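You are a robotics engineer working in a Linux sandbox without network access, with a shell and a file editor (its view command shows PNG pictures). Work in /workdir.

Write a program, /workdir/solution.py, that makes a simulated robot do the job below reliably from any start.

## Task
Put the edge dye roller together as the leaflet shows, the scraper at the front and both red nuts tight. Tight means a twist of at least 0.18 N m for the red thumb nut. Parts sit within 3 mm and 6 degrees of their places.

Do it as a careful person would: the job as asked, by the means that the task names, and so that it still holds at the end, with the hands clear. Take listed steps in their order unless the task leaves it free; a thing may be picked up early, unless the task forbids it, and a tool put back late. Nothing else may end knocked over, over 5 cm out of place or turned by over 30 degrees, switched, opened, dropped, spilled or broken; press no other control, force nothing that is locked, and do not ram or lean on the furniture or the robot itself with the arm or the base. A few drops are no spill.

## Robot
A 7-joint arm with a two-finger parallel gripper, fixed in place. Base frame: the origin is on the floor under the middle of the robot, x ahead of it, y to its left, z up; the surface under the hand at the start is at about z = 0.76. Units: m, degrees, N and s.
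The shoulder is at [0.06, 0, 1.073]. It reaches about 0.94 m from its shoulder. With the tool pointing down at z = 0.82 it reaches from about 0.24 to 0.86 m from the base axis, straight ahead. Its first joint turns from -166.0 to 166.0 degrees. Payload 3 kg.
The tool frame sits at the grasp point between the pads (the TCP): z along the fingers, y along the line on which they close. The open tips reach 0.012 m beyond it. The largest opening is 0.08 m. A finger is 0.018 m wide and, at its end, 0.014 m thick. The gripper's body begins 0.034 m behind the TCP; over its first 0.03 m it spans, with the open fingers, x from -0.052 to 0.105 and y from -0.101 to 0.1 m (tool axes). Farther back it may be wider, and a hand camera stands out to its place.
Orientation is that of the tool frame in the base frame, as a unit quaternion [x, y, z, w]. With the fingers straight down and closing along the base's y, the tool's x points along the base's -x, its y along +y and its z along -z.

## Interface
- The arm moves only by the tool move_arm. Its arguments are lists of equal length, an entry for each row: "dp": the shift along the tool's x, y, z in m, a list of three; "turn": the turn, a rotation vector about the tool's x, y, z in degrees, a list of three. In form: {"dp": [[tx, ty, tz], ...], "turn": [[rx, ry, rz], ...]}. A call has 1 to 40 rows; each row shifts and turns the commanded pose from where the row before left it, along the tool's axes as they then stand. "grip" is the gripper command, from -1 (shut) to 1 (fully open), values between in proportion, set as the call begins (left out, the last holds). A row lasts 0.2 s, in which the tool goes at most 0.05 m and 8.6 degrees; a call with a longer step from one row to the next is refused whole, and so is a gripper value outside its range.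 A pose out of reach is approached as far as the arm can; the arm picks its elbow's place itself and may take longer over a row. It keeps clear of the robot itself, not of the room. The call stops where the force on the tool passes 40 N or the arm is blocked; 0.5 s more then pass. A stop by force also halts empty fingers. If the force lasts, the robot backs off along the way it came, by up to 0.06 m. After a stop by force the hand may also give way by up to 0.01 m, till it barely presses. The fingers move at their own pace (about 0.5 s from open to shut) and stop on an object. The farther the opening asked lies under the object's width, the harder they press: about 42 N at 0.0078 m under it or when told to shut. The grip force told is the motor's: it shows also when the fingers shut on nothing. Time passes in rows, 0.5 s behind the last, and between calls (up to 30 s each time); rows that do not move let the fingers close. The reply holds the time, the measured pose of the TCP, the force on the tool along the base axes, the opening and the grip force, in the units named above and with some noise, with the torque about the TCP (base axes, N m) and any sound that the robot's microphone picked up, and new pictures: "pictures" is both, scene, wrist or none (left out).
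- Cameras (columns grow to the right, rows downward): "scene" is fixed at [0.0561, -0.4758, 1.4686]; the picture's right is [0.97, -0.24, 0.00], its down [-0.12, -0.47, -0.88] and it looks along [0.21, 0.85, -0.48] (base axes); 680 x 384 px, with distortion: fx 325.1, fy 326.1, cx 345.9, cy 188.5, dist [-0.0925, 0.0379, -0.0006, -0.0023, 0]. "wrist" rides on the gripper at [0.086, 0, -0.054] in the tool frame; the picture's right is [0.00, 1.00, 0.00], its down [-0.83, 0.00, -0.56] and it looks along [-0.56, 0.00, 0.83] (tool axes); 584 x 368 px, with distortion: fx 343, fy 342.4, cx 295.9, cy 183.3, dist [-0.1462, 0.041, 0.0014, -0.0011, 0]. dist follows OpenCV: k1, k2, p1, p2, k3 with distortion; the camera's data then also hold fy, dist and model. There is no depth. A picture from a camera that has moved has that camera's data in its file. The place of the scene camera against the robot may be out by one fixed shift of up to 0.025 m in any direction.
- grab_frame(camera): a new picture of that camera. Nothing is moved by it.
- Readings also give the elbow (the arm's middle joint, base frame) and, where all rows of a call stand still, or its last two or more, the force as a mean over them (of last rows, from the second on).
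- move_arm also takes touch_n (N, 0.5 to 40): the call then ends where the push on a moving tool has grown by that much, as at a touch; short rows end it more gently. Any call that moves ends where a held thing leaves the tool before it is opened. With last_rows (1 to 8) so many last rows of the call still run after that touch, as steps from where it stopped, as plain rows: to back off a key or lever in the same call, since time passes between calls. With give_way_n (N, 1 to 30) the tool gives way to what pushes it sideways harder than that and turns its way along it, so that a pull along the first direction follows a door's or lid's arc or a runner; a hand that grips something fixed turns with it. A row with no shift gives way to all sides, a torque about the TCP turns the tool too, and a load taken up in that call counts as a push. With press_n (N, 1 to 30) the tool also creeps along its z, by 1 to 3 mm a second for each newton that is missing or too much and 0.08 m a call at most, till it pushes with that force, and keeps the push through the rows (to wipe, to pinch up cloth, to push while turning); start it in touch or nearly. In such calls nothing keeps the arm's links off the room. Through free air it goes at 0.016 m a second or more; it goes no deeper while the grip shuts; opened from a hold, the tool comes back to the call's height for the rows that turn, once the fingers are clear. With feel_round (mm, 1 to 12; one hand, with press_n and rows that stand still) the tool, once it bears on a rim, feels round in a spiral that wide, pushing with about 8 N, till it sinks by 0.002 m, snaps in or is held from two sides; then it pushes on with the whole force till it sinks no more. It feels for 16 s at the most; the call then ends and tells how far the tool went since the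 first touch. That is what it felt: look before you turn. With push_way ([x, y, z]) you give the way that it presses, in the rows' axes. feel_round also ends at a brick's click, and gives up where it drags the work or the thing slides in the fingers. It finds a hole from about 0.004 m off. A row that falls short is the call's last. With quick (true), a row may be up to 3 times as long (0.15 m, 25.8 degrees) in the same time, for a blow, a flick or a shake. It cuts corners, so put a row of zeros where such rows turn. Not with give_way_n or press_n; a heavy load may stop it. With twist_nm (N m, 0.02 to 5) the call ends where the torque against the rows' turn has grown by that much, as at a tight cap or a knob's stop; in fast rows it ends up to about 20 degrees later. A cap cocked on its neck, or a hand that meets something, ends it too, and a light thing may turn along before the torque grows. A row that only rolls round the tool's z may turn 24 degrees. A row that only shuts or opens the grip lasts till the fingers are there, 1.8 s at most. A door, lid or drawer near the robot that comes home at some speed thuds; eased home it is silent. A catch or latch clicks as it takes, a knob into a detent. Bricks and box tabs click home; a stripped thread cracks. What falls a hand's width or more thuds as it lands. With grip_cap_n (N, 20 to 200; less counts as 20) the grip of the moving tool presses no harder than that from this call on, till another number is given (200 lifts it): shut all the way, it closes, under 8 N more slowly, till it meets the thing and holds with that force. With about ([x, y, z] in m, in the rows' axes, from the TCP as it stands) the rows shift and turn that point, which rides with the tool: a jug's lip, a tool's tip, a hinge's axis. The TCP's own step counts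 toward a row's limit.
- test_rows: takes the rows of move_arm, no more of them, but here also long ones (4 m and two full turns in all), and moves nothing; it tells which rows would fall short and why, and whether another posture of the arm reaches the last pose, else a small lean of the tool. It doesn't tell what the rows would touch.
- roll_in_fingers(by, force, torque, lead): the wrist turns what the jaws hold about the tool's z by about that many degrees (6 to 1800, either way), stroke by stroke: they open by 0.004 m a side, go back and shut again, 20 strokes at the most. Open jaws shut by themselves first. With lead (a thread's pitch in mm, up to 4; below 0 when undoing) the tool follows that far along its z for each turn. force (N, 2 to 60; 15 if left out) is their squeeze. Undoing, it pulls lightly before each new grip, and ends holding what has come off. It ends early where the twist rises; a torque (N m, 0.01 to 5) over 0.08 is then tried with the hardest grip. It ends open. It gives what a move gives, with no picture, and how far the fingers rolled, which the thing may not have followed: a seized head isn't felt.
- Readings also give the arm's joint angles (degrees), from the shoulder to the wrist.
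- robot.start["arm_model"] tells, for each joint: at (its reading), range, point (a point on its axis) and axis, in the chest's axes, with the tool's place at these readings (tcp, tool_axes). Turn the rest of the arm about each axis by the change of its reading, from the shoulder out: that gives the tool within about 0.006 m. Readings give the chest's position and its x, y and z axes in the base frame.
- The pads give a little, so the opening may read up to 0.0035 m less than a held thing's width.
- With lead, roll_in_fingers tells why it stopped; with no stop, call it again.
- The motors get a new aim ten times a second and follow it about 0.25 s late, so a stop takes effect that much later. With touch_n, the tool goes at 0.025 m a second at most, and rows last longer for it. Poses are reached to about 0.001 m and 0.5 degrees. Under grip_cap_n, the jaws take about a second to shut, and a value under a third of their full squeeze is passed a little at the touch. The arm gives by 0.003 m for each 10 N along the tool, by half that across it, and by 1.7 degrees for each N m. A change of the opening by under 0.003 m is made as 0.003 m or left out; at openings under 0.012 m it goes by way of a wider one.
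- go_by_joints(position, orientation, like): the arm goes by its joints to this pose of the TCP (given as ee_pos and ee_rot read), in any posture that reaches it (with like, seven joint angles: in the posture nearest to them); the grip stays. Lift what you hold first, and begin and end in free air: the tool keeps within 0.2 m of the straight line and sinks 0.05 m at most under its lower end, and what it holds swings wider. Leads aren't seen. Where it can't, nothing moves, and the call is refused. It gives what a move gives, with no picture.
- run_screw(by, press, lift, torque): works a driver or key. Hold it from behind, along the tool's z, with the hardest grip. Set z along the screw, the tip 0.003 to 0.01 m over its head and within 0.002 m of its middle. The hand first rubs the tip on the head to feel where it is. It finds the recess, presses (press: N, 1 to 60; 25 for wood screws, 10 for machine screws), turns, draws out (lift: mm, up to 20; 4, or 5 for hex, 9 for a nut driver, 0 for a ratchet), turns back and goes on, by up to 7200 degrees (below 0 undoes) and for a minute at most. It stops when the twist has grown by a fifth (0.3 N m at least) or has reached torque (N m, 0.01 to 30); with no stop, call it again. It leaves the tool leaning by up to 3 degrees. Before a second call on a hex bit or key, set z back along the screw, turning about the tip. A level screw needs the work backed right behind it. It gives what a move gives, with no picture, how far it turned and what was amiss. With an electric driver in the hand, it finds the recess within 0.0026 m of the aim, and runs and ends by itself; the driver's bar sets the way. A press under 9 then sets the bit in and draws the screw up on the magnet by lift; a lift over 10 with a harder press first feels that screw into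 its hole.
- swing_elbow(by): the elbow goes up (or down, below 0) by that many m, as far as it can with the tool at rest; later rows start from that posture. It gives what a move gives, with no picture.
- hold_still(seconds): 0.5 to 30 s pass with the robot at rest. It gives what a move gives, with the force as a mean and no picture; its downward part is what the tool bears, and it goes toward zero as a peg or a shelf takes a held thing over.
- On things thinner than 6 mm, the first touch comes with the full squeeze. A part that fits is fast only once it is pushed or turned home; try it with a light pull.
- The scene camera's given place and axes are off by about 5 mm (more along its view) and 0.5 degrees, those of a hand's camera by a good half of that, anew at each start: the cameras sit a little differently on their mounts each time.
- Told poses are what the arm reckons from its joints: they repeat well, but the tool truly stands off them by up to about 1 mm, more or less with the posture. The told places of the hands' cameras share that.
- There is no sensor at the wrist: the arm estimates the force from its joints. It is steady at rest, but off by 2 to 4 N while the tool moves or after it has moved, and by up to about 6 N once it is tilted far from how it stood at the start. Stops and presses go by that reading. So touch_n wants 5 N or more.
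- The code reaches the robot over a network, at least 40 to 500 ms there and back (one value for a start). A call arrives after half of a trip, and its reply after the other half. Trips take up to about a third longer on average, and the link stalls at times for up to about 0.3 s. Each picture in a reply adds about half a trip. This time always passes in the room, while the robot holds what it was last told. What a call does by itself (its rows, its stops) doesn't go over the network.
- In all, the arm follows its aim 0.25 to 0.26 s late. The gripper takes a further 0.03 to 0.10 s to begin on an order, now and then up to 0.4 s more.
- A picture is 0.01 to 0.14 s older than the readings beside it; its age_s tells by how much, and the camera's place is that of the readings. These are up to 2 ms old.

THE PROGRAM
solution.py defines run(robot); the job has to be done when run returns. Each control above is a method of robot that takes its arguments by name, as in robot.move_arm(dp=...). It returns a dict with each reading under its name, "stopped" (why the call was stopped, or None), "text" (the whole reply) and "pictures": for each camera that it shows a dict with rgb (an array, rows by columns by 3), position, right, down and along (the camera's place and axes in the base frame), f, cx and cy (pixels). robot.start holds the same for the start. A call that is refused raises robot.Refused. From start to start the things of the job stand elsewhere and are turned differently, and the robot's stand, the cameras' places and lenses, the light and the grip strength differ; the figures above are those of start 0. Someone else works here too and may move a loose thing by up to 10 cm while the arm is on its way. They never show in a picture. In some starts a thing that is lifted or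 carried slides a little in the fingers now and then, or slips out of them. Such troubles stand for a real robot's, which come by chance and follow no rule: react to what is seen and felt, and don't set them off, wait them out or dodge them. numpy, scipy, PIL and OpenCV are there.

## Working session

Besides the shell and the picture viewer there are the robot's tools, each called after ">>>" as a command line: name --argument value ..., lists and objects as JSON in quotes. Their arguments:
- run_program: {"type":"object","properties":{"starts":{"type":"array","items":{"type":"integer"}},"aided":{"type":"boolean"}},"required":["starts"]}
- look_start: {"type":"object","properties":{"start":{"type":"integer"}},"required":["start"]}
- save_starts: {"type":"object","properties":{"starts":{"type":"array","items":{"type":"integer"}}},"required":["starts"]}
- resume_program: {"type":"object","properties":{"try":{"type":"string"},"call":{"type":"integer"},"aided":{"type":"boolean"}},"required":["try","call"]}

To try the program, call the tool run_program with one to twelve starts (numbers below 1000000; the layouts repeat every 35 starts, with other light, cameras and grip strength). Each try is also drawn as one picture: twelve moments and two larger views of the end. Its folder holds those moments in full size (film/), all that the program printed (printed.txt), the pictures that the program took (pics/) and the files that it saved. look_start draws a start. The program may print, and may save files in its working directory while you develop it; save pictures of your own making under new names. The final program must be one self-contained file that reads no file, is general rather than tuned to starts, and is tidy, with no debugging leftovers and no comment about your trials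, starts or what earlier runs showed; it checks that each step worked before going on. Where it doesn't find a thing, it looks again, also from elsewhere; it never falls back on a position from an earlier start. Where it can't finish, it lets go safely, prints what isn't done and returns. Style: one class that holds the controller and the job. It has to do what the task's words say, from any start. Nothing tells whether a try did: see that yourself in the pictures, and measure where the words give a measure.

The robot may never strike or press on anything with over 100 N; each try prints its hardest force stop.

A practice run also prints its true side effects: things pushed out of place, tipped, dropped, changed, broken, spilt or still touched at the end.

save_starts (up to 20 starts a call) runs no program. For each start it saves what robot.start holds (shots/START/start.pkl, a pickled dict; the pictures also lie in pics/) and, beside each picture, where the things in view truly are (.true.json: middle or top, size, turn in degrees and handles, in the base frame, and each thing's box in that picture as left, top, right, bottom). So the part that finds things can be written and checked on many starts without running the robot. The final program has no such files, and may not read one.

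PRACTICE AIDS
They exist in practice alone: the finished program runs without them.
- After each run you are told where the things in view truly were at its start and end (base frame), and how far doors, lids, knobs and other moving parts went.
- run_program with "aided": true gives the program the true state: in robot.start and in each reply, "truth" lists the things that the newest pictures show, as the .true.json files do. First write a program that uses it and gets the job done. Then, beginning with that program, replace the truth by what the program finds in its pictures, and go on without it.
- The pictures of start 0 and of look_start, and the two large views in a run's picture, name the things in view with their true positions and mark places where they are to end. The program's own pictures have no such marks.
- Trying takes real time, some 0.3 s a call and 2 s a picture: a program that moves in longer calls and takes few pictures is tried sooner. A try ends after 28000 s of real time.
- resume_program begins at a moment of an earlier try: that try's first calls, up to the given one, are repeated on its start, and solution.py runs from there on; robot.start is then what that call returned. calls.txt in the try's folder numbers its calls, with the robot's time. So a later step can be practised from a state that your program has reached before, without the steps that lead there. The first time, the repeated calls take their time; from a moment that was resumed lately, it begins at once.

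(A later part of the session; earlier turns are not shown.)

```bash
cd /workdir && cat src/a_geometry.py src/b_parts.py
```

```text
from collections import Counter
from contextlib import suppress
from itertools import islice, product
from types import SimpleNamespace as Record

import cv2
import numpy as np
from scipy.spatial.transform import Rotation

X, Y, Z = np.eye(3)


# ---------------------------------------------------------------- poses

def shift(x=0.0, y=0.0, z=0.0):
    pose = np.eye(4)
    pose[:3, 3] = x, y, z
    return pose


def spin(axis, degrees):
    pose = np.eye(4)
    pose[:3, :3] = Rotation.from_rotvec(np.radians(degrees) * np.asarray(axis, float)).as_matrix()
    return pose


def spin_about(point, axis, degrees):
    return shift(*point) @ spin(axis, degrees) @ shift(*-np.asarray(point, float))


def inverse(pose):
    back = np.eye(4)
    back[:3, :3] = pose[:3, :3].T
    back[:3, 3] = -pose[:3, :3].T @ pose[:3, 3]
    return back


def place(pose, points):
    return np.asarray(points, float) @ pose[:3, :3].T + pose[:3, 3]


def place_all(poses, points):
    return points @ poses[:, :3, :3].transpose(0, 2, 1) + poses[:, None, :3, 3]


def unit(vector):
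    return vector / np.maximum(np.linalg.norm(vector, axis=-1, keepdims=True), 1e-9)


def turn_of(matrix):
    """The rotation vector, in degrees."""
    return np.degrees(Rotation.from_matrix(matrix[:3, :3]).as_rotvec())


def offset(first, second):
    """Shift and turn that lead from one pose to another, along the outer axes."""
    return np.r_[second[:3, 3] - first[:3, 3], turn_of(second[:3, :3] @ first[:3, :3].T)]


def nudged(pose, step):
    """The pose after a shift and a turn about its origin, along the outer axes."""
    new = spin(step[3:], 1.0) @ pose
    new[:3, 3] = pose[:3, 3] + step[:3]
    return new


def raised(pose, height):
    return shift(0, 0, height) @ pose


def levelled(pose):
    return shift(*pose[:3, 3]) @ spin(Z, np.degrees(np.arctan2(pose[1, 0], pose[0, 0])))


def dot(a, b):
    return (a * b).sum(-1)


def angle_between(a, b):
    return np.degrees(np.arccos(np.clip(dot(unit(a), unit(b)), -1, 1)))


def swing(pose, way):
    """The least turn that points a pose's z axis that way."""
    return unit(np.cross(pose[:3, 2], way)) * angle_between(pose[:3, 2], way)


def wrap(degrees):
    return (degrees + 180.0) % 360.0 - 180.0


# ---------------------------------------------------------------- shapes

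def box(x0, x1, y0, y1, z0, z1):
    """A solid as one row: middle, half sizes, and which axes are round."""
    low, high = np.array([x0, y0, z0], float), np.array([x1, y1, z1], float)
    return np.r_[(low + high) / 2, abs(high - low) / 2, 0, 0, 0]


def post(x, y, radius, z0, z1):
    return np.array([x, y, (z0 + z1) / 2, radius, radius, abs(z1 - z0) / 2, 1, 1, 0])


def axle(radius, x0, x1):
    return np.array([(x0 + x1) / 2, 0, 0, abs(x1 - x0) / 2, radius, radius, 0, 1, 1])


def distance(solids, points):
    """Signed distance from each point to the nearest solid."""
    if not len(solids):
        return np.full(len(points), 1e6)
    middle, half, bent = solids.T.reshape(3, 3, -1, 1)
    away = abs(points.T.copy()[:, None] - middle)
    gap = np.where(bent > 0, np.sqrt((away * away * bent).sum(0)), away) - half
    outside = np.sqrt((np.maximum(gap, 0) ** 2 * (1 - bent / 2)).sum(0))
    return (outside + np.minimum(gap.max(0), 0)).min(0)


def blocked(solids, points, eye, grow):
    """Whether a solid, grown by so much, lies between each point and the eye."""
    middle, half, bent = solids.T.reshape(3, 3, -1, 1)
    half, start, ray = half + grow, points.T.copy()[:, None] - middle, (eye - points).T.copy()[:, None]
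    ray = np.where(abs(ray) < 1e-6, 1e-6, ray)
    one, two = (-half - start) / ray, (half - start) / ray
    enter, leave = np.minimum(one, two).max(0), np.maximum(one, two).min(0)
    a = np.maximum((ray * ray * bent).sum(0), 1e-9)
    b = (ray * start * bent).sum(0)
    c = (start * start * bent).sum(0) - (half * bent).max(0) ** 2
    square = b * b - a * c
    root = np.sqrt(np.maximum(square, 0))
    is_round = bent.any(0)
    enter = np.where(is_round, np.maximum(enter, (-b - root) / a), enter)
    leave = np.where(is_round, np.minimum(leave, (-b + root) / a), leave)
    return ((np.maximum(enter, 0) < np.minimum(leave, 1)) & (~is_round | (square > 0))).any(0)


def spread(half, step):
    count = max(1, int(round(2 * half / step)))
    return (np.arange(count) + 0.5) / count * 2 - 1


def rims(solid, step):
    """Points along the edges of one solid: place, direction and the two faces' normals."""
    middle, half, bent = solid[:3], solid[3:6], solid[6:]
    rows = []
    for k in range(3):
        along, u, v = np.roll(np.eye(3), -k, axis=0)
        if not bent.any():
            for i, j, s in product((-1, 1), (-1, 1), spread(half[k], step)):
                rows.append([middle + half * (s * along + i * u + j * v), along, i * u, j * v])
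        elif not bent[k]:
            for i, s in product((-1, 1), np.pi * spread(max(np.pi * (half @ u), 6 * step), step)):
                out = np.cos(s) * u + np.sin(s) * v
                rows.append([middle + half * (i * along + out), np.cross(along, out), i * along, out])
    return rows


def skin(solid, step):
    """Points all over the surface of one solid."""
    middle, half, bent = solid[:3], solid[3:6], solid[6:]
    grid = np.array(list(product(*[np.linspace(-1, 1, int(np.ceil(2 * h / step)) + 1) for h in half])))
    grid = grid[abs(grid).max(1) > 0.999]
    if bent.any():
        scale = abs(grid * bent).max(1) / np.maximum(np.linalg.norm(grid * bent, axis=1), 1e-9)
        grid = np.where(bent > 0, grid * scale[:, None], grid)
    return middle + half * grid


def shape(solids, holes=(), blunt=(), step=2.0):
    """A body made of solids, with its sharp edges (none inside the blunt zones), its skin and points under that."""
    solids, holes, blunt = (np.reshape(s, (-1, 9)) for s in (solids, holes, blunt))
    rows = np.array([row for solid in [*solids, *holes] for row in rims(solid, step)])
    filled = 0
    for i, j in product((-0.2, 0.2), repeat=2):
        probe = rows[:, 0] + i * rows[:, 2] + j * rows[:, 3]
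        filled = filled + ((distance(solids, probe) < 0) & (distance(holes, probe) > 0))
    rows = rows[(filled % 2 == 1) & (distance(blunt, rows[:, 0]) > 0)]
    rows = rows[np.sort(np.unique(np.round(rows[:, 0], 1), axis=0, return_index=True)[1])]
    points = np.vstack([skin(solid, 2 * step) for solid in solids])
    points = points[distance(solids, points) > -0.1]
    core = np.vstack([skin(np.r_[s[:3], np.maximum(s[3:6] - 2.5, 0.1), s[6:]], 2 * step) for s in solids])
    middle = (points.min(0) + points.max(0)) / 2
    return Record(solids=solids, blunt=blunt, edges=rows[:, 0], ways=rows[:, 1], faces=rows[:, 2:], step=step,
                  skin=points, core=core[distance(holes, core) > 1.5], middle=middle,
                  radius=np.linalg.norm(points - middle, axis=1).max())


def joined(forms, shifts):
    """One shape out of several, each shifted to its place in the first."""
    rows = [(form.solids + np.r_[by, np.zeros(6)], form.blunt + np.r_[by, np.zeros(6)], form.edges + by, form.ways, form.faces)
            for form, by in zip(forms, shifts)]
    solids, blunt, edges, ways, faces = map(np.concatenate, zip(*rows))
    return Record(solids=solids, blunt=blunt, edges=edges, ways=ways, faces=faces, step=forms[0].step,
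                  middle=forms[0].middle, radius=np.linalg.norm(edges - forms[0].middle, axis=1).max())


def outline(form, eye):
    """The edges of a shape and the flanks of its round solids: points, directions, and faces turned to the eye."""
    points, ways = [form.edges], [form.ways]
    facing = (dot(form.faces, (eye - form.edges)[:, None]) > 0).sum(1)
    for solid in form.solids[form.solids[:, 6:].any(1)]:
        middle, half, bent = solid[:3], solid[3:6], solid[6:]
        along, radius, toward = 1 - bent, (half * bent).max(), (eye - middle) * bent
        if np.linalg.norm(toward) > 1.5 * radius:
            cos = radius / np.linalg.norm(toward)
            run = spread(half @ along, form.step)[:, None] * half * along
            for side in (-1, 1):
                out = cos * unit(toward) + side * np.sqrt(1 - cos * cos) * np.cross(along, unit(toward))
                flank = middle + radius * out + run
                flank = flank[distance(form.blunt, flank) > 0]
                points.append(flank)
                ways.append(np.tile(along, (len(flank), 1)))
                facing = np.r_[facing, np.ones(len(flank))]
    return np.vstack(points), np.vstack(ways), facing


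# ---------------------------------------------------------------- the kit (mm)

SIDES = (-1, 1)
BASE = shape([box(-74.2, 74.2, -54.3, 54.3, 0, 19.3), box(-72, 72, -52, 52, 19, 19.8),
              *[box(-32.5, 32.5, 39 * s, 42.4 * s, 19.8, 24.6) for s in SIDES],
              *[box(29.2 * s, 32.5 * s, -39, 39, 19.8, 24.6) for s in SIDES],
              *[post(42 * s, 20, 2.85, 19.8, 81.5) for s in SIDES], *[post(42 * s, 20, 2, 80, 82.3) for s in SIDES],
              *[post(42 * s, -20, 2.4, 19.8, 39.5) for s in SIDES], *[post(42 * s, -20, 2, 39, 40.1) for s in SIDES]],
             blunt=[box(-80, 80, -60, 60, -1, 4), box(-50, 50, 10, 30, 80, 82), box(-50, 50, -30, -10, 38, 39.8),
                    *[box(70 * s, 73 * s, -53, 53, 18, 21) for s in SIDES],
                    *[box(-73, 73, 50 * s, 53 * s, 18, 21) for s in SIDES]], step=2.5)
TANK = shape([box(-28, 28, -38, 38, 1.5, 3.5), box(-26.5, 26.5, -36.5, 36.5, 0, 2),
              *[box(25 * s, 28 * s, -38, 38, 3, 30) for s in SIDES],
              *[box(-25, 25, 35 * s, 38 * s, 3, 30) for s in SIDES],
              *[box(20.2 * s, 25 * s, y - 1, y + 1, 3, 30) for s in SIDES for y in (-28.5, -20.3)]],
             blunt=[box(-24.5, 24.5, -33, -18, 0, 27), box(-27, 27, -37, 37, -1, 2)])
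SCRAPER = shape([box(-24, 24, -1.5, 1.5, 0, 38)])
BLOCK = shape([box(-6.9, 6.9, -29.9, 29.9, 0, 33), *[box(-6.9, 6.9, 3.5 * s, 29.9 * s, 32, 43.8) for s in SIDES]],
              holes=[post(0, 20 * s, 3.45, 0, 43.8) for s in SIDES], blunt=[box(-8, 8, -6, 6, 40, 45)])
ROLLER = shape([axle(21.85, -8, 8), axle(4.95, -32.2, 32.2), axle(2.85, -50, 50)])
PLATE = shape([*[box(10.3 * s, 54.9 * s, -30, 30, 0, 3.9) for s in SIDES],
               *[box(-11, 11, 22.4 * s, 30 * s, 0, 3.9) for s in SIDES], box(12.4, 23.4, -29.8, 29.8, 3, 15.7)],
              holes=[post(42 * s, 20, 3.6, 0, 3.9) for s in SIDES])
NUT = shape([post(0, 0, 13.8, 14.1, 24.9), post(0, 0, 6.8, 0, 15)], holes=[post(0, 0, 3.1, 0, 24.9)], step=1.5)


# In the base's frame: x along the board, y away from the lettered front, z up from the board's top.
BOARD = box(-310, 310, -135, 75, -9, 0)
BOARD_FORM = shape([BOARD], step=3.0)
BENCH_TOP, BENCH_FRONT = -9.0, -175.0
SPOTS = np.array(list(product(np.arange(-372.0, 340, 3), np.arange(-171.0, 110, 3))))
BENCH_HEIGHT = 760.0
APPROACH = 40.0
RELEASE = 8.0
NUT_OPENING = 37.6
PLATE_TOP = 68.0
THREAD = 6.0
PITCH = 1.0
TWIST = 0.22
NUT_GRIP = 30
CHEST = np.array([0, 0, 1.073])
HOLDER_TOP, CRADLE = shift(-260, -90, 12), shift(170, -85, 24)
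HOLDERS = shape([*[box(-288, -232, -90 + 2 * s, -90 + 7 * s, 0, 12) for s in SIDES],
                 *[box(170 + 36 * i, 170 + 44 * i, -85 + 3.5 * j, -85 + 12 * j, 0, 28) for i in SIDES for j in SIDES],
                 *[box(170 + 36 * i, 170 + 44 * i, -90, -80, 0, 22) for i in SIDES]])
# The tops of board and bench are set 3 mm low here, since the fingertips may go down till they touch them.
ROOM = Record(middle=np.zeros(3), radius=2000.0, solids=np.array([
    box(-310, 310, -135, 75, -20, -3), box(-900, 900, BENCH_FRONT, 900, -60, BENCH_TOP - 3),
    box(-900, -90, 95, 900, BENCH_TOP, 50), box(-90, 900, 130, 900, BENCH_TOP, 28),
    box(340, 900, -110, 200, BENCH_TOP, 265)]))

# Shares of an outline that a picture bears out.
SURE, LIKELY, CHANCE = 0.55, 0.45, 0.3

# Colours as ranges of log red/green, log blue/green and log brightness, each less that of the board's wood.
USUAL_WOOD = np.array([0.05, -0.19, -0.45])
WOOD = [(-0.1, 0.14), (-0.16, 0.09), (-0.7, 0.6)]
GREEN = [(-0.8, -0.24), (-0.02, 0.25), (-1.1, 0.3)]


def resting(form, turn=np.eye(4), period=360):
    """A way to lie on a flat top, and the turn about the vertical after which it looks the same."""
    middle = place(turn, form.middle)
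    return shift(-middle[0], -middle[1], -place(turn, form.skin)[:, 2].min()) @ turn, period


def grasps(form, axis, width, pivots, rank=0.0, step=2.0):
    """Tool poses in a part's frame that close along an axis, from all round it and to all depths.

    The deeper and the more centrally the pads hold the part, the lower is a grasp's cost."""
    start = Y if abs(axis @ Z) > 0.5 else -Z
    frame = np.eye(4)
    frame[:3, :3] = np.c_[np.cross(axis, start), axis, start]
    leans = np.array([spin(axis, lean) @ frame for lean in range(0, 360, 6)])
    backs = np.array([shift(0, 0, -back) for back in np.arange(-10, 21, step)])
    tools = np.concatenate([(shift(*pivot) @ leans[:, None] @ backs).reshape(-1, 4, 4) for pivot in pivots])
    pad = np.array(list(product(np.arange(-8.5, 9, 1.7), [width / 2 - 1.2], np.arange(-9.5, 12, 1.5))))
    holds = np.all([distance(form.solids, place_all(tools, pad * (1, s, 1)).reshape(-1, 3)) < 0 for s in SIDES], 0)
    holds = holds.reshape(len(tools), -1)
    area, depth = 2.5 * holds.sum(1), (holds * (12 - pad[:, 2])).max(1)
    askew = np.linalg.norm(np.cross(form.middle - tools[:, :3, 3], tools[:, :3, 2]), axis=1)
    costs = rank + 150 / (depth + 3) + 150 / (area + 3) + 0.12 * askew
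    return [Record(tool=tool @ half, width=width, cost=cost)
            for tool, cost in zip(tools[area > 0], costs[area > 0]) for half in HALF_TURN]


def kind_of(name, form, colour, rests, holds, twins, seats, lead, **special):
    """A kind of part. Lead is how high over its seat it first meets the others, and it may be let go slides_home short.

    Parks are the ways in which it can be set down. On a perch or propped against the base it can be turned upright."""
    usual = dict(parks=rests, perches=[], props=[], slides_home=0.0, coloured=form.core, round_about=None)
    return Record(name=name, form=form, colour=colour, rests=rests, grasps=holds, twins=twins, seats=seats, lead=lead,
                  tools=np.array([grasp.tool for grasp in holds]), costs=np.array([grasp.cost for grasp in holds]),
                  **dict(usual, **special))


def on_holder(form, turn):
    return [HOLDER_TOP @ spin(Z, yaw) @ resting(form, turn)[0] for yaw in range(0, 360, 30)]


def against_base(slope):
    """Poses in which the scraper leans on one of the base's four upper edges."""
    foot = 19.3 / np.tan(np.radians(slope)) + 1
    return [spin(Z, yaw) @ shift(along, -wall - foot) @ spin(X, slope - 90) @ shift(0, -1.5)
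            for yaw, wall in ((0, 54.3), (90, 74.2), (180, 54.3), (270, 74.2)) for along in (-28, 28)]


SAME, HALF_TURN = [np.eye(4)], [np.eye(4), spin(Z, 180)]
BASE_KIND = kind_of("base", BASE, GREEN, [resting(BASE)], [], SAME, [], 0)
KINDS = [
    kind_of("dye tank", TANK, [(-0.22, -0.02), (0.05, 0.26), (-0.85, 0.7)],
            [resting(TANK), resting(TANK, spin(X, 90))],
            grasps(TANK, X, 56, product([0], (0, -12, 12), [18]))
            + grasps(TANK, Y, 76, [(0, 0, 18)], 8)
            + grasps(TANK, Y, 3, [(0, 36.5, 18), (0, -36.5, 18)], 4)
            + grasps(TANK, X, 3, [(26.5 * s, 0, 18) for s in SIDES], 4),
            SAME, [shift(0, 0, 20)], 5),
    kind_of("scraper", SCRAPER, [(0.25, 1.1), (-1.3, 0.0), (-2.0, 0.4)],
            [resting(SCRAPER, period=180), resting(SCRAPER, spin(X, 90), 180)],
            grasps(SCRAPER, X, 48, product([0], [0], (8, 19, 30)), step=1.0)
            + grasps(SCRAPER, Y, 3, product((0, -13, 13), [0], [30]), 10)
            + grasps(SCRAPER, Z, 38, product((0, -13, 13), [0], [19]), 10, 1.0),
            [half @ spin_about((0, 0, 19), X, a) for half in HALF_TURN for a in (0, 180)], [shift(0, -24.4, 24.3)], 26,
            slides_home=9, parks=[resting(SCRAPER, spin(X, 90), 180)], perches=on_holder(SCRAPER, spin(X, 90)),
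            props=against_base(42) + against_base(54) + against_base(66)),
    kind_of("bearing block", BLOCK, [(-0.45, 0.05), (-0.06, 0.38), (-3.5, -0.42)],
            [resting(BLOCK, period=180), resting(BLOCK, spin(Y, 90))],
            grasps(BLOCK, X, 14, product([0], (-16, 0, 16), [30])) + grasps(BLOCK, Y, 60, product([0], [0], (16, 30)))
            + grasps(BLOCK, Z, 44, [(0, 0, 21.9)], 4, 1.0),
            HALF_TURN, [shift(42 * s, 0, 20) for s in SIDES], 62, perches=on_holder(BLOCK, spin(Y, 90))),
    kind_of("roller", ROLLER, [(-0.02, 0.34), (-1.8, -0.25), (-1.4, 0.6)],
            [resting(ROLLER, period=180), resting(ROLLER, spin(Y, 23))],
            grasps(ROLLER, X, 16, [(0, 0, 0)], step=1.0)
            + grasps(ROLLER, Y, 43.7, [(0, 0, 0)], 15) + grasps(ROLLER, Y, 9.9, product((-22, 22), [0], [0]), 20),
            [half @ spin(X, a) for half in HALF_TURN for a in range(0, 360, 6)], [shift(0, 0, 56)], 11,
            coloured=ROLLER.core[np.hypot(*ROLLER.core[:, 1:].T) > 12], round_about=X),
    kind_of("fence plate", PLATE, [(-0.42, -0.02), (0.06, 0.33), (-0.8, 1.0)],
            [resting(PLATE)],
            grasps(PLATE, Y, 60, product((14, 18, 22), [0], [8]), step=1.0)
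            + grasps(PLATE, X, 11, product([17.9], (0, -14, 14), [10]), 3)
            + grasps(PLATE, X, 44.6, [(-32.6, 0, 2)], 20, 1.0),
            SAME, [shift(0, 0, 64)], 18),
    kind_of("thumb nut", NUT, [(0.33, 1.6), (-0.2, 0.45), (-2.2, 0.5)],
            [resting(NUT, spin(Y, tip), 360 if tip % 180 else 1) for tip in (0, 64, 180, 90)],
            [grasp for a in range(0, 180, 20) for grasp in grasps(NUT, spin(Z, a)[:3, 1], 27.6, [(0, 0, 19.5)], step=3.0)],
            [spin(Z, a) for a in range(0, 360, 20)], [shift(42 * s, 20, PLATE_TOP + THREAD) for s in SIDES], 8.5,
            slides_home=2.5, round_about=Z)]
THUMB_NUT = KINDS[-1]


def finger_solids(width):
    gap = width / 2
    return np.array([solid for s in SIDES for solid in (
        box(-9, 9, s * gap, s * (gap + 14), -6, 12), box(-10, 10, s * (gap + 3), s * (gap + 21), -18, -6),
        box(-11, 11, s * (gap + 3), s * (gap + 27), -34, -18))])


FINGER_SKIN = np.vstack([skin(solid, 4) for solid in finger_solids(0)[3:]])
PALM_SKIN = np.vstack([skin(box(-32, 32, -102, 102, -48, -34), 5), skin(box(-50, 32, -102, 102, -126, -48), 14),
                       skin(box(66, 106, -16, 16, -76, -34), 8), skin(post(0, 0, 60, -260, -126), 30)])
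TIP_CORNERS = np.array([*product((-9, 9), (-16, 16), [12])])
HAND_CORNERS = np.array([*TIP_CORNERS, *product((-33, 33), (-102, 102), [-33]), (-51, 0, -47), (107, 0, -33)])


def hand_skin(width):
    finger = FINGER_SKIN + (0, width / 2, 0)
    return np.vstack([finger, finger * (1, -1, 1), PALM_SKIN])


def fingers_at(tool, width):
    return Record(pose=tool, form=Record(solids=finger_solids(width), middle=np.zeros(3), radius=width / 2 + 46))


def clearance(points, bodies, enough=20.0):
    """The least distance from the points to the bodies, counted up to what is enough."""
    least, points = enough, points.T.copy()
    for body in bodies:
        solids, local = body.form.solids, body.pose[:3, :3].T @ (points - body.pose[:3, 3:])
        low, high = solids[:, :3] - solids[:, 3:6] - max(least, 0), solids[:, :3] + solids[:, 3:6] + max(least, 0)
        near = ((low < local.max(1)) & (high > local.min(1))).all(1)
        if near.any():
            inside = ((local > low[near].min(0)[:, None]) & (local < high[near].max(0)[:, None])).all(0)
            least = distance(solids[near], local[:, inside].T).min(initial=least)
    return least


def tightness(room):
    """The cost of having only so much room round the hand."""
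    return 20 / min(room, 8) - 2.5 if room > 1.5 else np.inf


def is_close(form, first, second):
    """Whether a part takes up the same room in two poses."""
    return distance(form.solids, place(inverse(first) @ second, form.skin)).max() < 2.8
```

```bash
cd /workdir && cat src/c_vision.py src/d_search.py
```

```text
# ---------------------------------------------------------------- pictures

def make_view(picture, hand=()):
    """A picture freed of its lens distortion, with its camera's pose and the hand that shows in it."""
    rows, columns = picture["rgb"].shape[:2]
    focus, margin = picture["f"], np.array([40, 24])
    centre = np.array([picture["cx"], picture["cy"]])
    lens = np.array([[focus, 0, centre[0]], [0, picture.get("fy", focus), centre[1]], [0, 0, 1]])
    plain = np.array([[focus, 0, centre[0] + margin[0]], [0, focus, centre[1] + margin[1]], [0, 0, 1]])
    size = (int(columns + 2 * margin[0]), int(rows + 2 * margin[1]))
    u, v = cv2.initUndistortRectifyMap(lens, np.array(picture.get("dist", np.zeros(5)), float), None,
                                       plain, size, cv2.CV_32FC1)
    rgb = cv2.remap(picture["rgb"].astype(np.float32), u, v, cv2.INTER_CUBIC, borderMode=cv2.BORDER_REPLICATE)
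    rgb = np.clip(rgb, 0, 255)
    told = shift(*1000 * np.asarray(picture["position"]))
    told[:3, :3] = Rotation.from_matrix(np.c_[picture["right"], picture["down"], picture["along"]]).as_matrix()
    valid = (u > 3) & (u < columns - 4) & (v > 3) & (v < rows - 4)
    return Record(rgb=rgb, tone=cv2.GaussianBlur(16 * np.sqrt(rgb + 8), (0, 0), 0.6), focus=focus,
                  weight=valid.astype(np.float32), centre=centre + margin, told=told, pose=told, hand=hand)


def project(view, points):
    local = (points - view.pose[:3, 3]) @ view.pose[:3, :3]
    return view.centre + view.focus * local[..., :2] / np.maximum(local[..., 2:], 1.0)


def sample(image, pixels):
    """The image at pixels of any array shape; zero outside it."""
    flat = np.clip(pixels.reshape(-1, 2), -9, 9999).astype(np.float32)
    padded = np.vstack([flat, np.zeros((1024 - len(flat) % 1024, 2), np.float32)]).reshape(-1, 1024, 2)
    values = cv2.remap(image, padded, None, cv2.INTER_LINEAR)
    return values.reshape(-1, *image.shape[2:])[:len(flat)].reshape(*pixels.shape[:-1], *image.shape[2:])


def in_sight(view, points, bodies):
    """Which of the points lie in the picture with no body and no finger before them."""
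    seen = sample(view.weight, project(view, points)) > 0.25
    eye = view.pose[:3, 3]
    for body, grow in [(b, -0.25) for b in bodies] + [(b, 1.0) for b in view.hand]:
        back = inverse(body.pose)
        local, local_eye = place(back, points), place(back, eye)
        ray, to_middle = local_eye - local, body.form.middle - local
        share = np.clip((to_middle * ray).sum(1) / (ray * ray).sum(1), 0, 1)
        near = seen & (np.linalg.norm(to_middle - share[:, None] * ray, axis=1) < body.form.radius + 2)
        if near.any():
            seen[near] = ~blocked(body.form.solids, local[near], local_eye, grow)
    return seen


def visible_edges(view, body, others):
    points, ways, facing = outline(body.form, place(inverse(body.pose), view.pose[:3, 3]))
    world = place(body.pose, points)
    across = np.linalg.norm(np.cross(unit(world - view.pose[:3, 3]), ways @ body.pose[:3, :3].T), axis=1)
    seen = in_sight(view, world, [body, *others]) & (across > 0.25)
    return points[seen], ways[seen], facing[seen] == 2


def match_edges(view, body, others, reach):
    """For each visible edge point, the steps in the picture within so many pixels across that edge."""
    points, ways, crease = visible_edges(view, body, others)
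    pixels = project(view, place(body.pose, points))
    along = unit(project(view, place(body.pose, points + 0.5 * ways)) - pixels)
    normals = along[:, ::-1] * (-1, 1)
    steps = np.arange(-reach - 1.5, reach + 1.6, 0.5)
    grid = pixels[:, None] + steps[:, None] * normals[:, None]
    lanes = [sample(view.tone, grid + side * along[:, None]) for side in (-1.2, 0, 1.2)]
    profile = sum(lanes) / 3
    slope = np.linalg.norm(profile[:, 2:] - profile[:, :-2], axis=2)
    askew = np.linalg.norm(lanes[2] - lanes[0], axis=2)[:, 2:-2] / 2.4
    before, peak, after = slope[:, :-2], slope[:, 1:-1], slope[:, 2:]
    where = steps[2:-2] + 0.25 * (before - after) / np.minimum(before - 2 * peak + after, -1e-6)
    strength = np.clip(peak - 1.5 * askew - 2.0, 0, None) * ((peak >= before) & (peak > after))
    best = np.argsort(-strength, axis=1)[:, :5]
    strength = np.take_along_axis(strength, best, 1)
    hue_step = np.take_along_axis(np.log((profile[:, 4:] + 1) / (profile[:, :-4] + 1)).std(2), best, 1) * crease[:, None]
    weights = strength / (strength + 8) * np.exp(-np.square(hue_step / 0.08))
    return Record(view=view, body=body, points=points, normals=normals, weights=weights, worth=1 - 0.5 * crease,
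                  lines=(pixels * normals).sum(1)[:, None] + np.take_along_axis(where, best, 1))


def edge_errors(match, blur):
    """How far each edge point is from its likely step, the trust in that, and the pull of a shift on it."""
    view = match.view
    world = place(match.body.pose, match.points)
    pixels = project(view, world)
    gaps = match.lines - (pixels * match.normals).sum(1)[:, None]
    odds = match.weights * np.exp(-0.5 * np.minimum((gaps / blur) ** 2, 60))
    total = odds.sum(1) + 1e-12
    depth = (world - view.pose[:3, 3]) @ view.pose[:3, 2]
    pull = np.c_[view.focus * match.normals, -((pixels - view.centre) * match.normals).sum(1)]
    return (odds * gaps).sum(1) / total, total / (total + 0.2), pull / depth[:, None] @ view.pose[:3, :3].T, world


def prior(pose, sigmas, axes=np.eye(3)):
    """A belief that a body is near a pose: three shifts and three turns along the given axes."""
    both = np.kron(np.eye(2), axes[:3, :3])
    return pose, both @ np.diag(1 / np.square(sigmas)) @ both.T


def fit(beliefs, views, others=(), reaches=(6, 3, 2), mount=None):
    """Move the bodies, and the camera on its mount if one is given, till their edges lie on the pictures'."""
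    bodies = [body for body, _ in beliefs]
    size = 6 * len(bodies) + 6
    for reach in reaches:
        matches = [(k, match_edges(view, body, [b for b in [*bodies, *others] if b is not body], reach))
                   for view in views for k, body in enumerate(bodies)]
        for blur in np.geomspace(0.6 * reach, max(0.22 * reach, 0.5), 5):
            normal, right = np.zeros((size, size)), np.zeros(size)
            for k, match in matches:
                error, trust, pull, world = edge_errors(match, blur)
                rows = np.zeros((len(error), size))
                lever = np.radians(np.cross(world - match.body.pose[:3, 3], pull))
                rows[:, 6 * k:6 * k + 6] = np.c_[pull, lever]
                if mount is not None:
                    camera, axes = match.view.pose, match.view.told[:3, :3]
                    rows[:, -6:] = -np.c_[pull @ axes, np.radians(np.cross(world - camera[:3, 3], pull)) @ axes]
                weighted = rows.T * trust / (1.0 + blur * blur)
                normal += weighted @ rows
                right += weighted @ error
            blocks = [(belief, body.pose) for body, belief in beliefs]
            blocks.append((prior(np.eye(4), (3, 3, 3, 0.4, 0.4, 0.4)), np.eye(4) if mount is None else mount))
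            for k, ((expected, firmness), pose) in enumerate(blocks):
                normal[6 * k:6 * k + 6, 6 * k:6 * k + 6] += firmness
                right[6 * k:6 * k + 6] += firmness @ offset(pose, expected)
            step = np.linalg.solve(normal, right).reshape(-1, 6)
            for body, change in zip(bodies, step):
                body.pose = nudged(body.pose, change)
            if mount is not None:
                mount = nudged(mount, step[-1])
                for view in views:
                    view.pose = view.told @ mount
    return mount


def edge_share(body, views, others=(), blur=0.8):
    """How well the pictures bear out the body's visible edges, from 0 to 1, and how many of these there are."""
    matches = [match_edges(view, body, others, 2) for view in views]
    count = sum(match.worth.sum() for match in matches) + 5
    return sum(edge_errors(match, blur)[1] @ match.worth for match in matches) / count, count


def best_fit(form, starts, sigmas, views, others, axes=np.eye(3), reaches=(8, 5, 3, 2, 2)):
    """Fit a shape from each start, given as a pose and a handicap: the best result's edge share and pose.

    The first start may be right as it is, so it is also tried with a short reach."""
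    trials = []
    for (pose, handicap), steps in [(starts[0], (3, 2, 2))] + [(start, reaches) for start in starts]:
        body = Record(form=form, pose=pose)
        fit([(body, prior(pose, sigmas, axes))], views, others, steps)
        share, count = edge_share(body, views, others)
        trials.append(((share - handicap - CHANCE) * count, share, body.pose))
    return max(trials, key=lambda trial: trial[0])[1:]


def hues(rgb):
    red, green, blue = np.moveaxis(rgb + 4, -1, 0)
    return np.log(np.stack([red / green, blue / green, (red + green + blue) / 765], -1))


def wood_colour(view, base):
    """The colour of the board in this picture, against which all others are judged."""
    spots = place(base, [(x, y, 0) for x in range(-300, 301, 6) for y in range(-128, 70, 6)])
    colours = hues(sample(view.rgb, project(view, spots[in_sight(view, spots, [])])))
    colours = colours[likeness(colours - USUAL_WOOD, WOOD) > 0.5]
    return np.median(colours, 0) if len(colours) > 40 else USUAL_WOOD


def likeness(colours, ranges):
    low, high = np.transpose(ranges)
    inside = np.minimum(colours - low, high - colours) / (0.05, 0.05, 0.2)
    return np.clip(0.5 + inside, 0, 1).prod(-1).astype(np.float32)


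def colour_map(view, ranges):
    return likeness(hues(cv2.GaussianBlur(view.rgb, (0, 0), 0.8)) - view.wood, ranges) * view.weight


def muted(view, known):
    """The view with little weight on the edges of the known bodies."""
    weight = view.weight.copy()
    for body in known:
        points = visible_edges(view, body, [other for other in known if other is not body])[0]
        for pixel in np.round(project(view, place(body.pose, points))).astype(int):
            cv2.circle(weight, pixel.tolist(), 2, 0.3, -1)
    return Record(**dict(vars(view), weight=weight))


def grain_map(view, blur):
    """The direction of the picture's edges as a doubled angle, spread over a few pixels."""
    du, dv = (cv2.Sobel(view.tone, cv2.CV_32F, *order, scale=0.25) for order in ((1, 0), (0, 1)))
    uu, vv, uv = (du * du).sum(2), (dv * dv).sum(2), (du * dv).sum(2)
    grain = np.dstack([vv - uu, -2 * uv]) / (uu + vv + 300)[..., None]
    return cv2.GaussianBlur(grain * view.weight[..., None], (0, 0), blur)


def thinned(points, count):
    return points[np.random.default_rng(0).permutation(len(points))[:count]]


def lying_poses(form, rest, spots):
    """The poses of a part put down on the spots: on the board, on the bench, or leaning from one to the other."""
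    poses = np.tile(rest, (len(spots), 1, 1))
    poses[:, :2, 3] += spots
    skin_points = place(rest, form.skin)
    foot = skin_points[skin_points[:, 2] < 2]
    beyond = abs(spots - BOARD[:2]) - BOARD[3:5]
    for k, side in product((0, 1), SIDES):
        out, over = side * np.eye(3)[k], beyond[:, k]
        here = (beyond.argmax(1) == k) & (side * (spots[:, k] - BOARD[k]) > 0) & (over > 0)
        leaning = here & (over < (-foot @ out).max()) & ((foot @ out).max() > 15)
        poses[here & ~leaning, 2, 3] += BENCH_TOP
        for gap in np.unique(over[leaning]):
            tilt = np.degrees(np.arcsin(-BENCH_TOP / (gap + (foot @ out).max())))
            rows = leaning & (over == gap)
            poses[rows] = spin_about(out * (side * BOARD[k] + BOARD[3 + k]), np.cross(Z, out), tilt) @ poses[rows]
    return poses


def over_views(views, poses, form, others, score):
    """The geometric mean of a score over those views in which each pose is in sight, less where these are few."""
    total, count, middles = np.ones(len(poses)), np.zeros(len(poses)), place_all(poses, form.middle[None])[:, 0]
    for k, view in enumerate(views):
        seen = in_sight(view, middles + form.radius / 2 * unit(view.pose[:3, 3] - middles), others)
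        if seen.any():
            total[seen] *= np.maximum(score(k, view, poses[seen]), 0.01)
            count[seen] += 1
    return total ** (1 / np.maximum(count, 1)) * 1.3 * count / (count + 1)


def scorers(kind, views, others, blur=1.8):
    """Two ways to score poses of a kind of part: by its colour, and by its outline as well."""
    form = kind.form
    colours = [colour_map(view, kind.colour) for view in views]
    grains = [grain_map(view, blur) for view in views]
    ring = np.array([(np.cos(a), np.sin(a)) for a in np.arange(0, 6.28, np.pi / 6)])

    def by_colour(poses, inside=thinned(kind.coloured, 24)):
        return over_views(views, poses, form, others,
                          lambda k, view, some: sample(colours[k], project(view, place_all(some, inside))).mean(1))

    def by_outline(poses):
        eyes = [place(inverse(poses[0]), poses[0, :3, 3] + 1e3 * Z + 400 * way) for way in (X, Y, -X, -Y)]
        edges, ways, _ = outline(form, np.mean(eyes, 0) + 1)
        faces = np.vstack([form.faces, np.tile(poses[0, 2, :3], (len(edges) - len(form.faces), 2, 1))])
        picked = thinned(np.arange(len(edges)), 160)
        picked = picked[~np.all([blocked(form.solids, edges[picked], eye, -0.25) for eye in eyes], 0)][:80]
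        edges, ways, faces = edges[picked], ways[picked], faces[picked]

        def score(k, view, some):
            toward = np.einsum("nji,nj->ni", some[:, :3, :3], view.pose[:3, 3] - some[:, :3, 3]) - form.middle
            facing = (np.einsum("mfi,ni->nmf", faces, toward) > 0).any(2)
            pixels = project(view, place_all(some, edges))
            u, v = unit(project(view, place_all(some, edges + ways)) - pixels).transpose(2, 0, 1)
            match = dot(sample(grains[k], pixels), np.dstack([u * u - v * v, 2 * u * v]))
            around = np.take_along_axis(pixels, (pixels @ ring.T).argmax(1)[..., None], 1) + 5 * ring
            return dot(match, facing) / (facing.sum(1) + 1) * (1 - sample(colours[k], around).mean(1))

        return over_views(views, poses, form, others, score)

    return by_colour, by_outline


def likeliest(form, batches, by_colour, by_outline, count, per_place, per_batch):
    """The best poses out of batches that each share about one orientation, none too like a better one."""
    found = []
    for poses in batches:
        tint = by_colour(poses)
        good = np.argsort(-tint)[:20 * per_batch]
        poses, tint = poses[good[tint[good] > 0.25]], tint[good[tint[good] > 0.25]]
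        if len(poses):
            score = tint * by_outline(poses)
            found += [(score[i], poses[i]) for i in np.argsort(-score)[:per_batch]]
    found.sort(key=lambda entry: -entry[0])
    best, likeness_limit = np.zeros((0, 4, 4)), 1 + 2 * np.cos(np.radians(max(10, 80 / per_place)))
    for score, pose in found:
        if len(best) == count or score < max(0.015, 0.25 * found[0][0]):
            break
        rivals = best[np.linalg.norm((best - pose) @ np.r_[form.middle, 1], axis=1) < 20]
        if len(rivals) < per_place and ((rivals * pose)[:, :3, :3].sum((1, 2)) < likeness_limit).all():
            best = np.concatenate([best, [pose]])
    return list(best)


def lying_guesses(kind, rest, period, views, board, spots):
    """The likeliest poses of a part that rests in one way somewhere on the spots."""
    by_colour, by_outline = scorers(kind, views, [])
    spots = spots[by_colour(board @ lying_poses(kind.form, rest, spots)) > 0.08]
    batches = (board @ lying_poses(kind.form, spin(Z, yaw) @ rest, spots) for yaw in np.arange(0, period, 7.5))
    return likeliest(kind.form, batches, by_colour, by_outline, 16, 2, 130) if len(spots) else []


def posed(form, turns, middles):
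    poses = np.tile(np.eye(4), (len(middles), 1, 1))
    poses[:, :3, :3] = turns
    poses[:, :3, 3] = middles - poses[:, :3, :3] @ form.middle
    return poses


def relief(board, bodies):
    """A quick measure of how high points are above the board and all that stands on it."""
    cell, half, back = 2.5, 200, inverse(board)
    y, x = cell * np.mgrid[-half:half + 1, -half:half + 1]
    tops = np.where((abs(x - BOARD[0]) < BOARD[3]) & (abs(y - BOARD[1]) < BOARD[4]), 0, BENCH_TOP).astype(np.float32)
    points = place(back, np.vstack([place(body.pose, body.form.core) for body in bodies]))
    cells = np.clip(np.round(points[:, 1::-1] / cell), -half, half).astype(int) + half
    np.maximum.at(tops, tuple(cells.T), points[:, 2] + 2)
    tops = cv2.morphologyEx(tops, cv2.MORPH_CLOSE, np.ones((3, 3)))

    def above(world):
        local = place(back, world)
        return local[..., 2] - sample(tops, local[..., :2] / cell + half)

    return above


def tumbled_guesses(kind, views, board, spots, others):
    """The likeliest poses of a part that may lie in any way, on anything: drawn where its colour shows, then refined."""
    form, dice, above = kind.form, np.random.default_rng(0), relief(board, others)
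    views = [muted(view, others + [Record(form=BOARD_FORM, pose=board)]) for view in views]
    points = np.array([(x, y, z) for x, y in spots[::2] for z in range(-6, 100, 4)])
    points = place(board, points[distance(ROOM.solids, points) > 2])
    ball = form.middle + Rotation.random(24, 0).apply(np.resize(thinned(kind.coloured, 24), (24, 3)) - form.middle)
    odds = scorers(kind, views, others)[0](posed(form, np.eye(3), points), ball) ** 3 + 1e-9
    odds *= abs(above(points) - form.radius / 2) < form.radius / 2 + 20
    points = dice.choice(points, 20000, p=odds / odds.sum())
    turns = Rotation.random(max(300, 2400 // len(kind.twins)), 0).as_matrix()
    batches = (posed(form, turn, dice.choice(points, 1000)) for turn in turns)
    probes = thinned(form.core, 40)

    def supported(poses):
        heights = above(place_all(poses, probes))
        return poses[((heights < -3).mean(1) < 0.15) & (heights.min(1) < 10)]

    for blur, count in ((4, 400), (3.3, 100), (2.7, 40), (2.2, 20), (1.8, 14)):
        guesses = likeliest(form, map(supported, batches), *scorers(kind, views, others, blur), count, count // 3, 4)
        jolts = np.vstack([np.zeros(6), dice.normal(0, blur, (400, 6))])
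        batches = [posed(form, Rotation.from_rotvec(1.3 * jolts[:, 3:], degrees=True).as_matrix() @ pose[:3, :3],
                         place(pose, form.middle) + jolts[:, :3]) for pose in guesses]
    return guesses


def quality(kind, pose, views, others):
    """How well the pictures bear out a part at this pose, by edges and by colour."""
    inside = place(pose, thinned(kind.coloured, 60))
    colours = [hues(sample(view.rgb, project(view, inside[in_sight(view, inside, others)]))) - view.wood for view in views]
    tints = likeness(np.vstack(colours), kind.colour)
    share = edge_share(Record(form=kind.form, pose=pose), views, others, 1.1)[0]
    return share * min(1.0, 1.5 * tints.sum() / (len(tints) + 3))


def best_first(bodies):
    return sorted(bodies, key=lambda body: -body.quality)


def rough_base(view, bench):
    """Where a green slab lies in the middle of a long wooden board, facing the robot: (score, pose)."""
    green, wood = colour_map(view, GREEN), colour_map(view, WOOD)
    spots = np.array(list(product(np.arange(-1000, 1000, 8.0), np.arange(-1000, 1000, 8.0), [bench + 20])))
    spots = spots[(abs(np.hypot(*spots[:, :2].T) - 650) < 350) & (sample(green, project(view, spots)) > 0.5)]
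    slab = np.array([(x, y, 8) for x in (-64, -32, 0, 32, 64) for y in (-44, -15, 15, 44)])
    rim = np.array([(x * s, y, -11) for s in SIDES for x in (92, 140, 190, 240, 285) for y in (-115, -70, -20, 30, 58)])
    rim = np.vstack([rim, [(x, y, -11) for x in (-50, 0, 50) for y in (-115, -85)]])
    best = (0.0, None)
    for yaw in range(0, 360, 5):
        turn = spin(Z, yaw)
        here = spots[spots @ turn[:3, 1] > 0]
        if len(here):
            score = sample(green, project(view, here[:, None] + place(turn, slab))).mean(1) ** 2
            score *= sample(wood, project(view, here[:, None] + place(turn, rim))).mean(1)
            if score.max() > best[0]:
                best = (score.max(), shift(*here[score.argmax()] - 11 * Z) @ turn)
    return best
```

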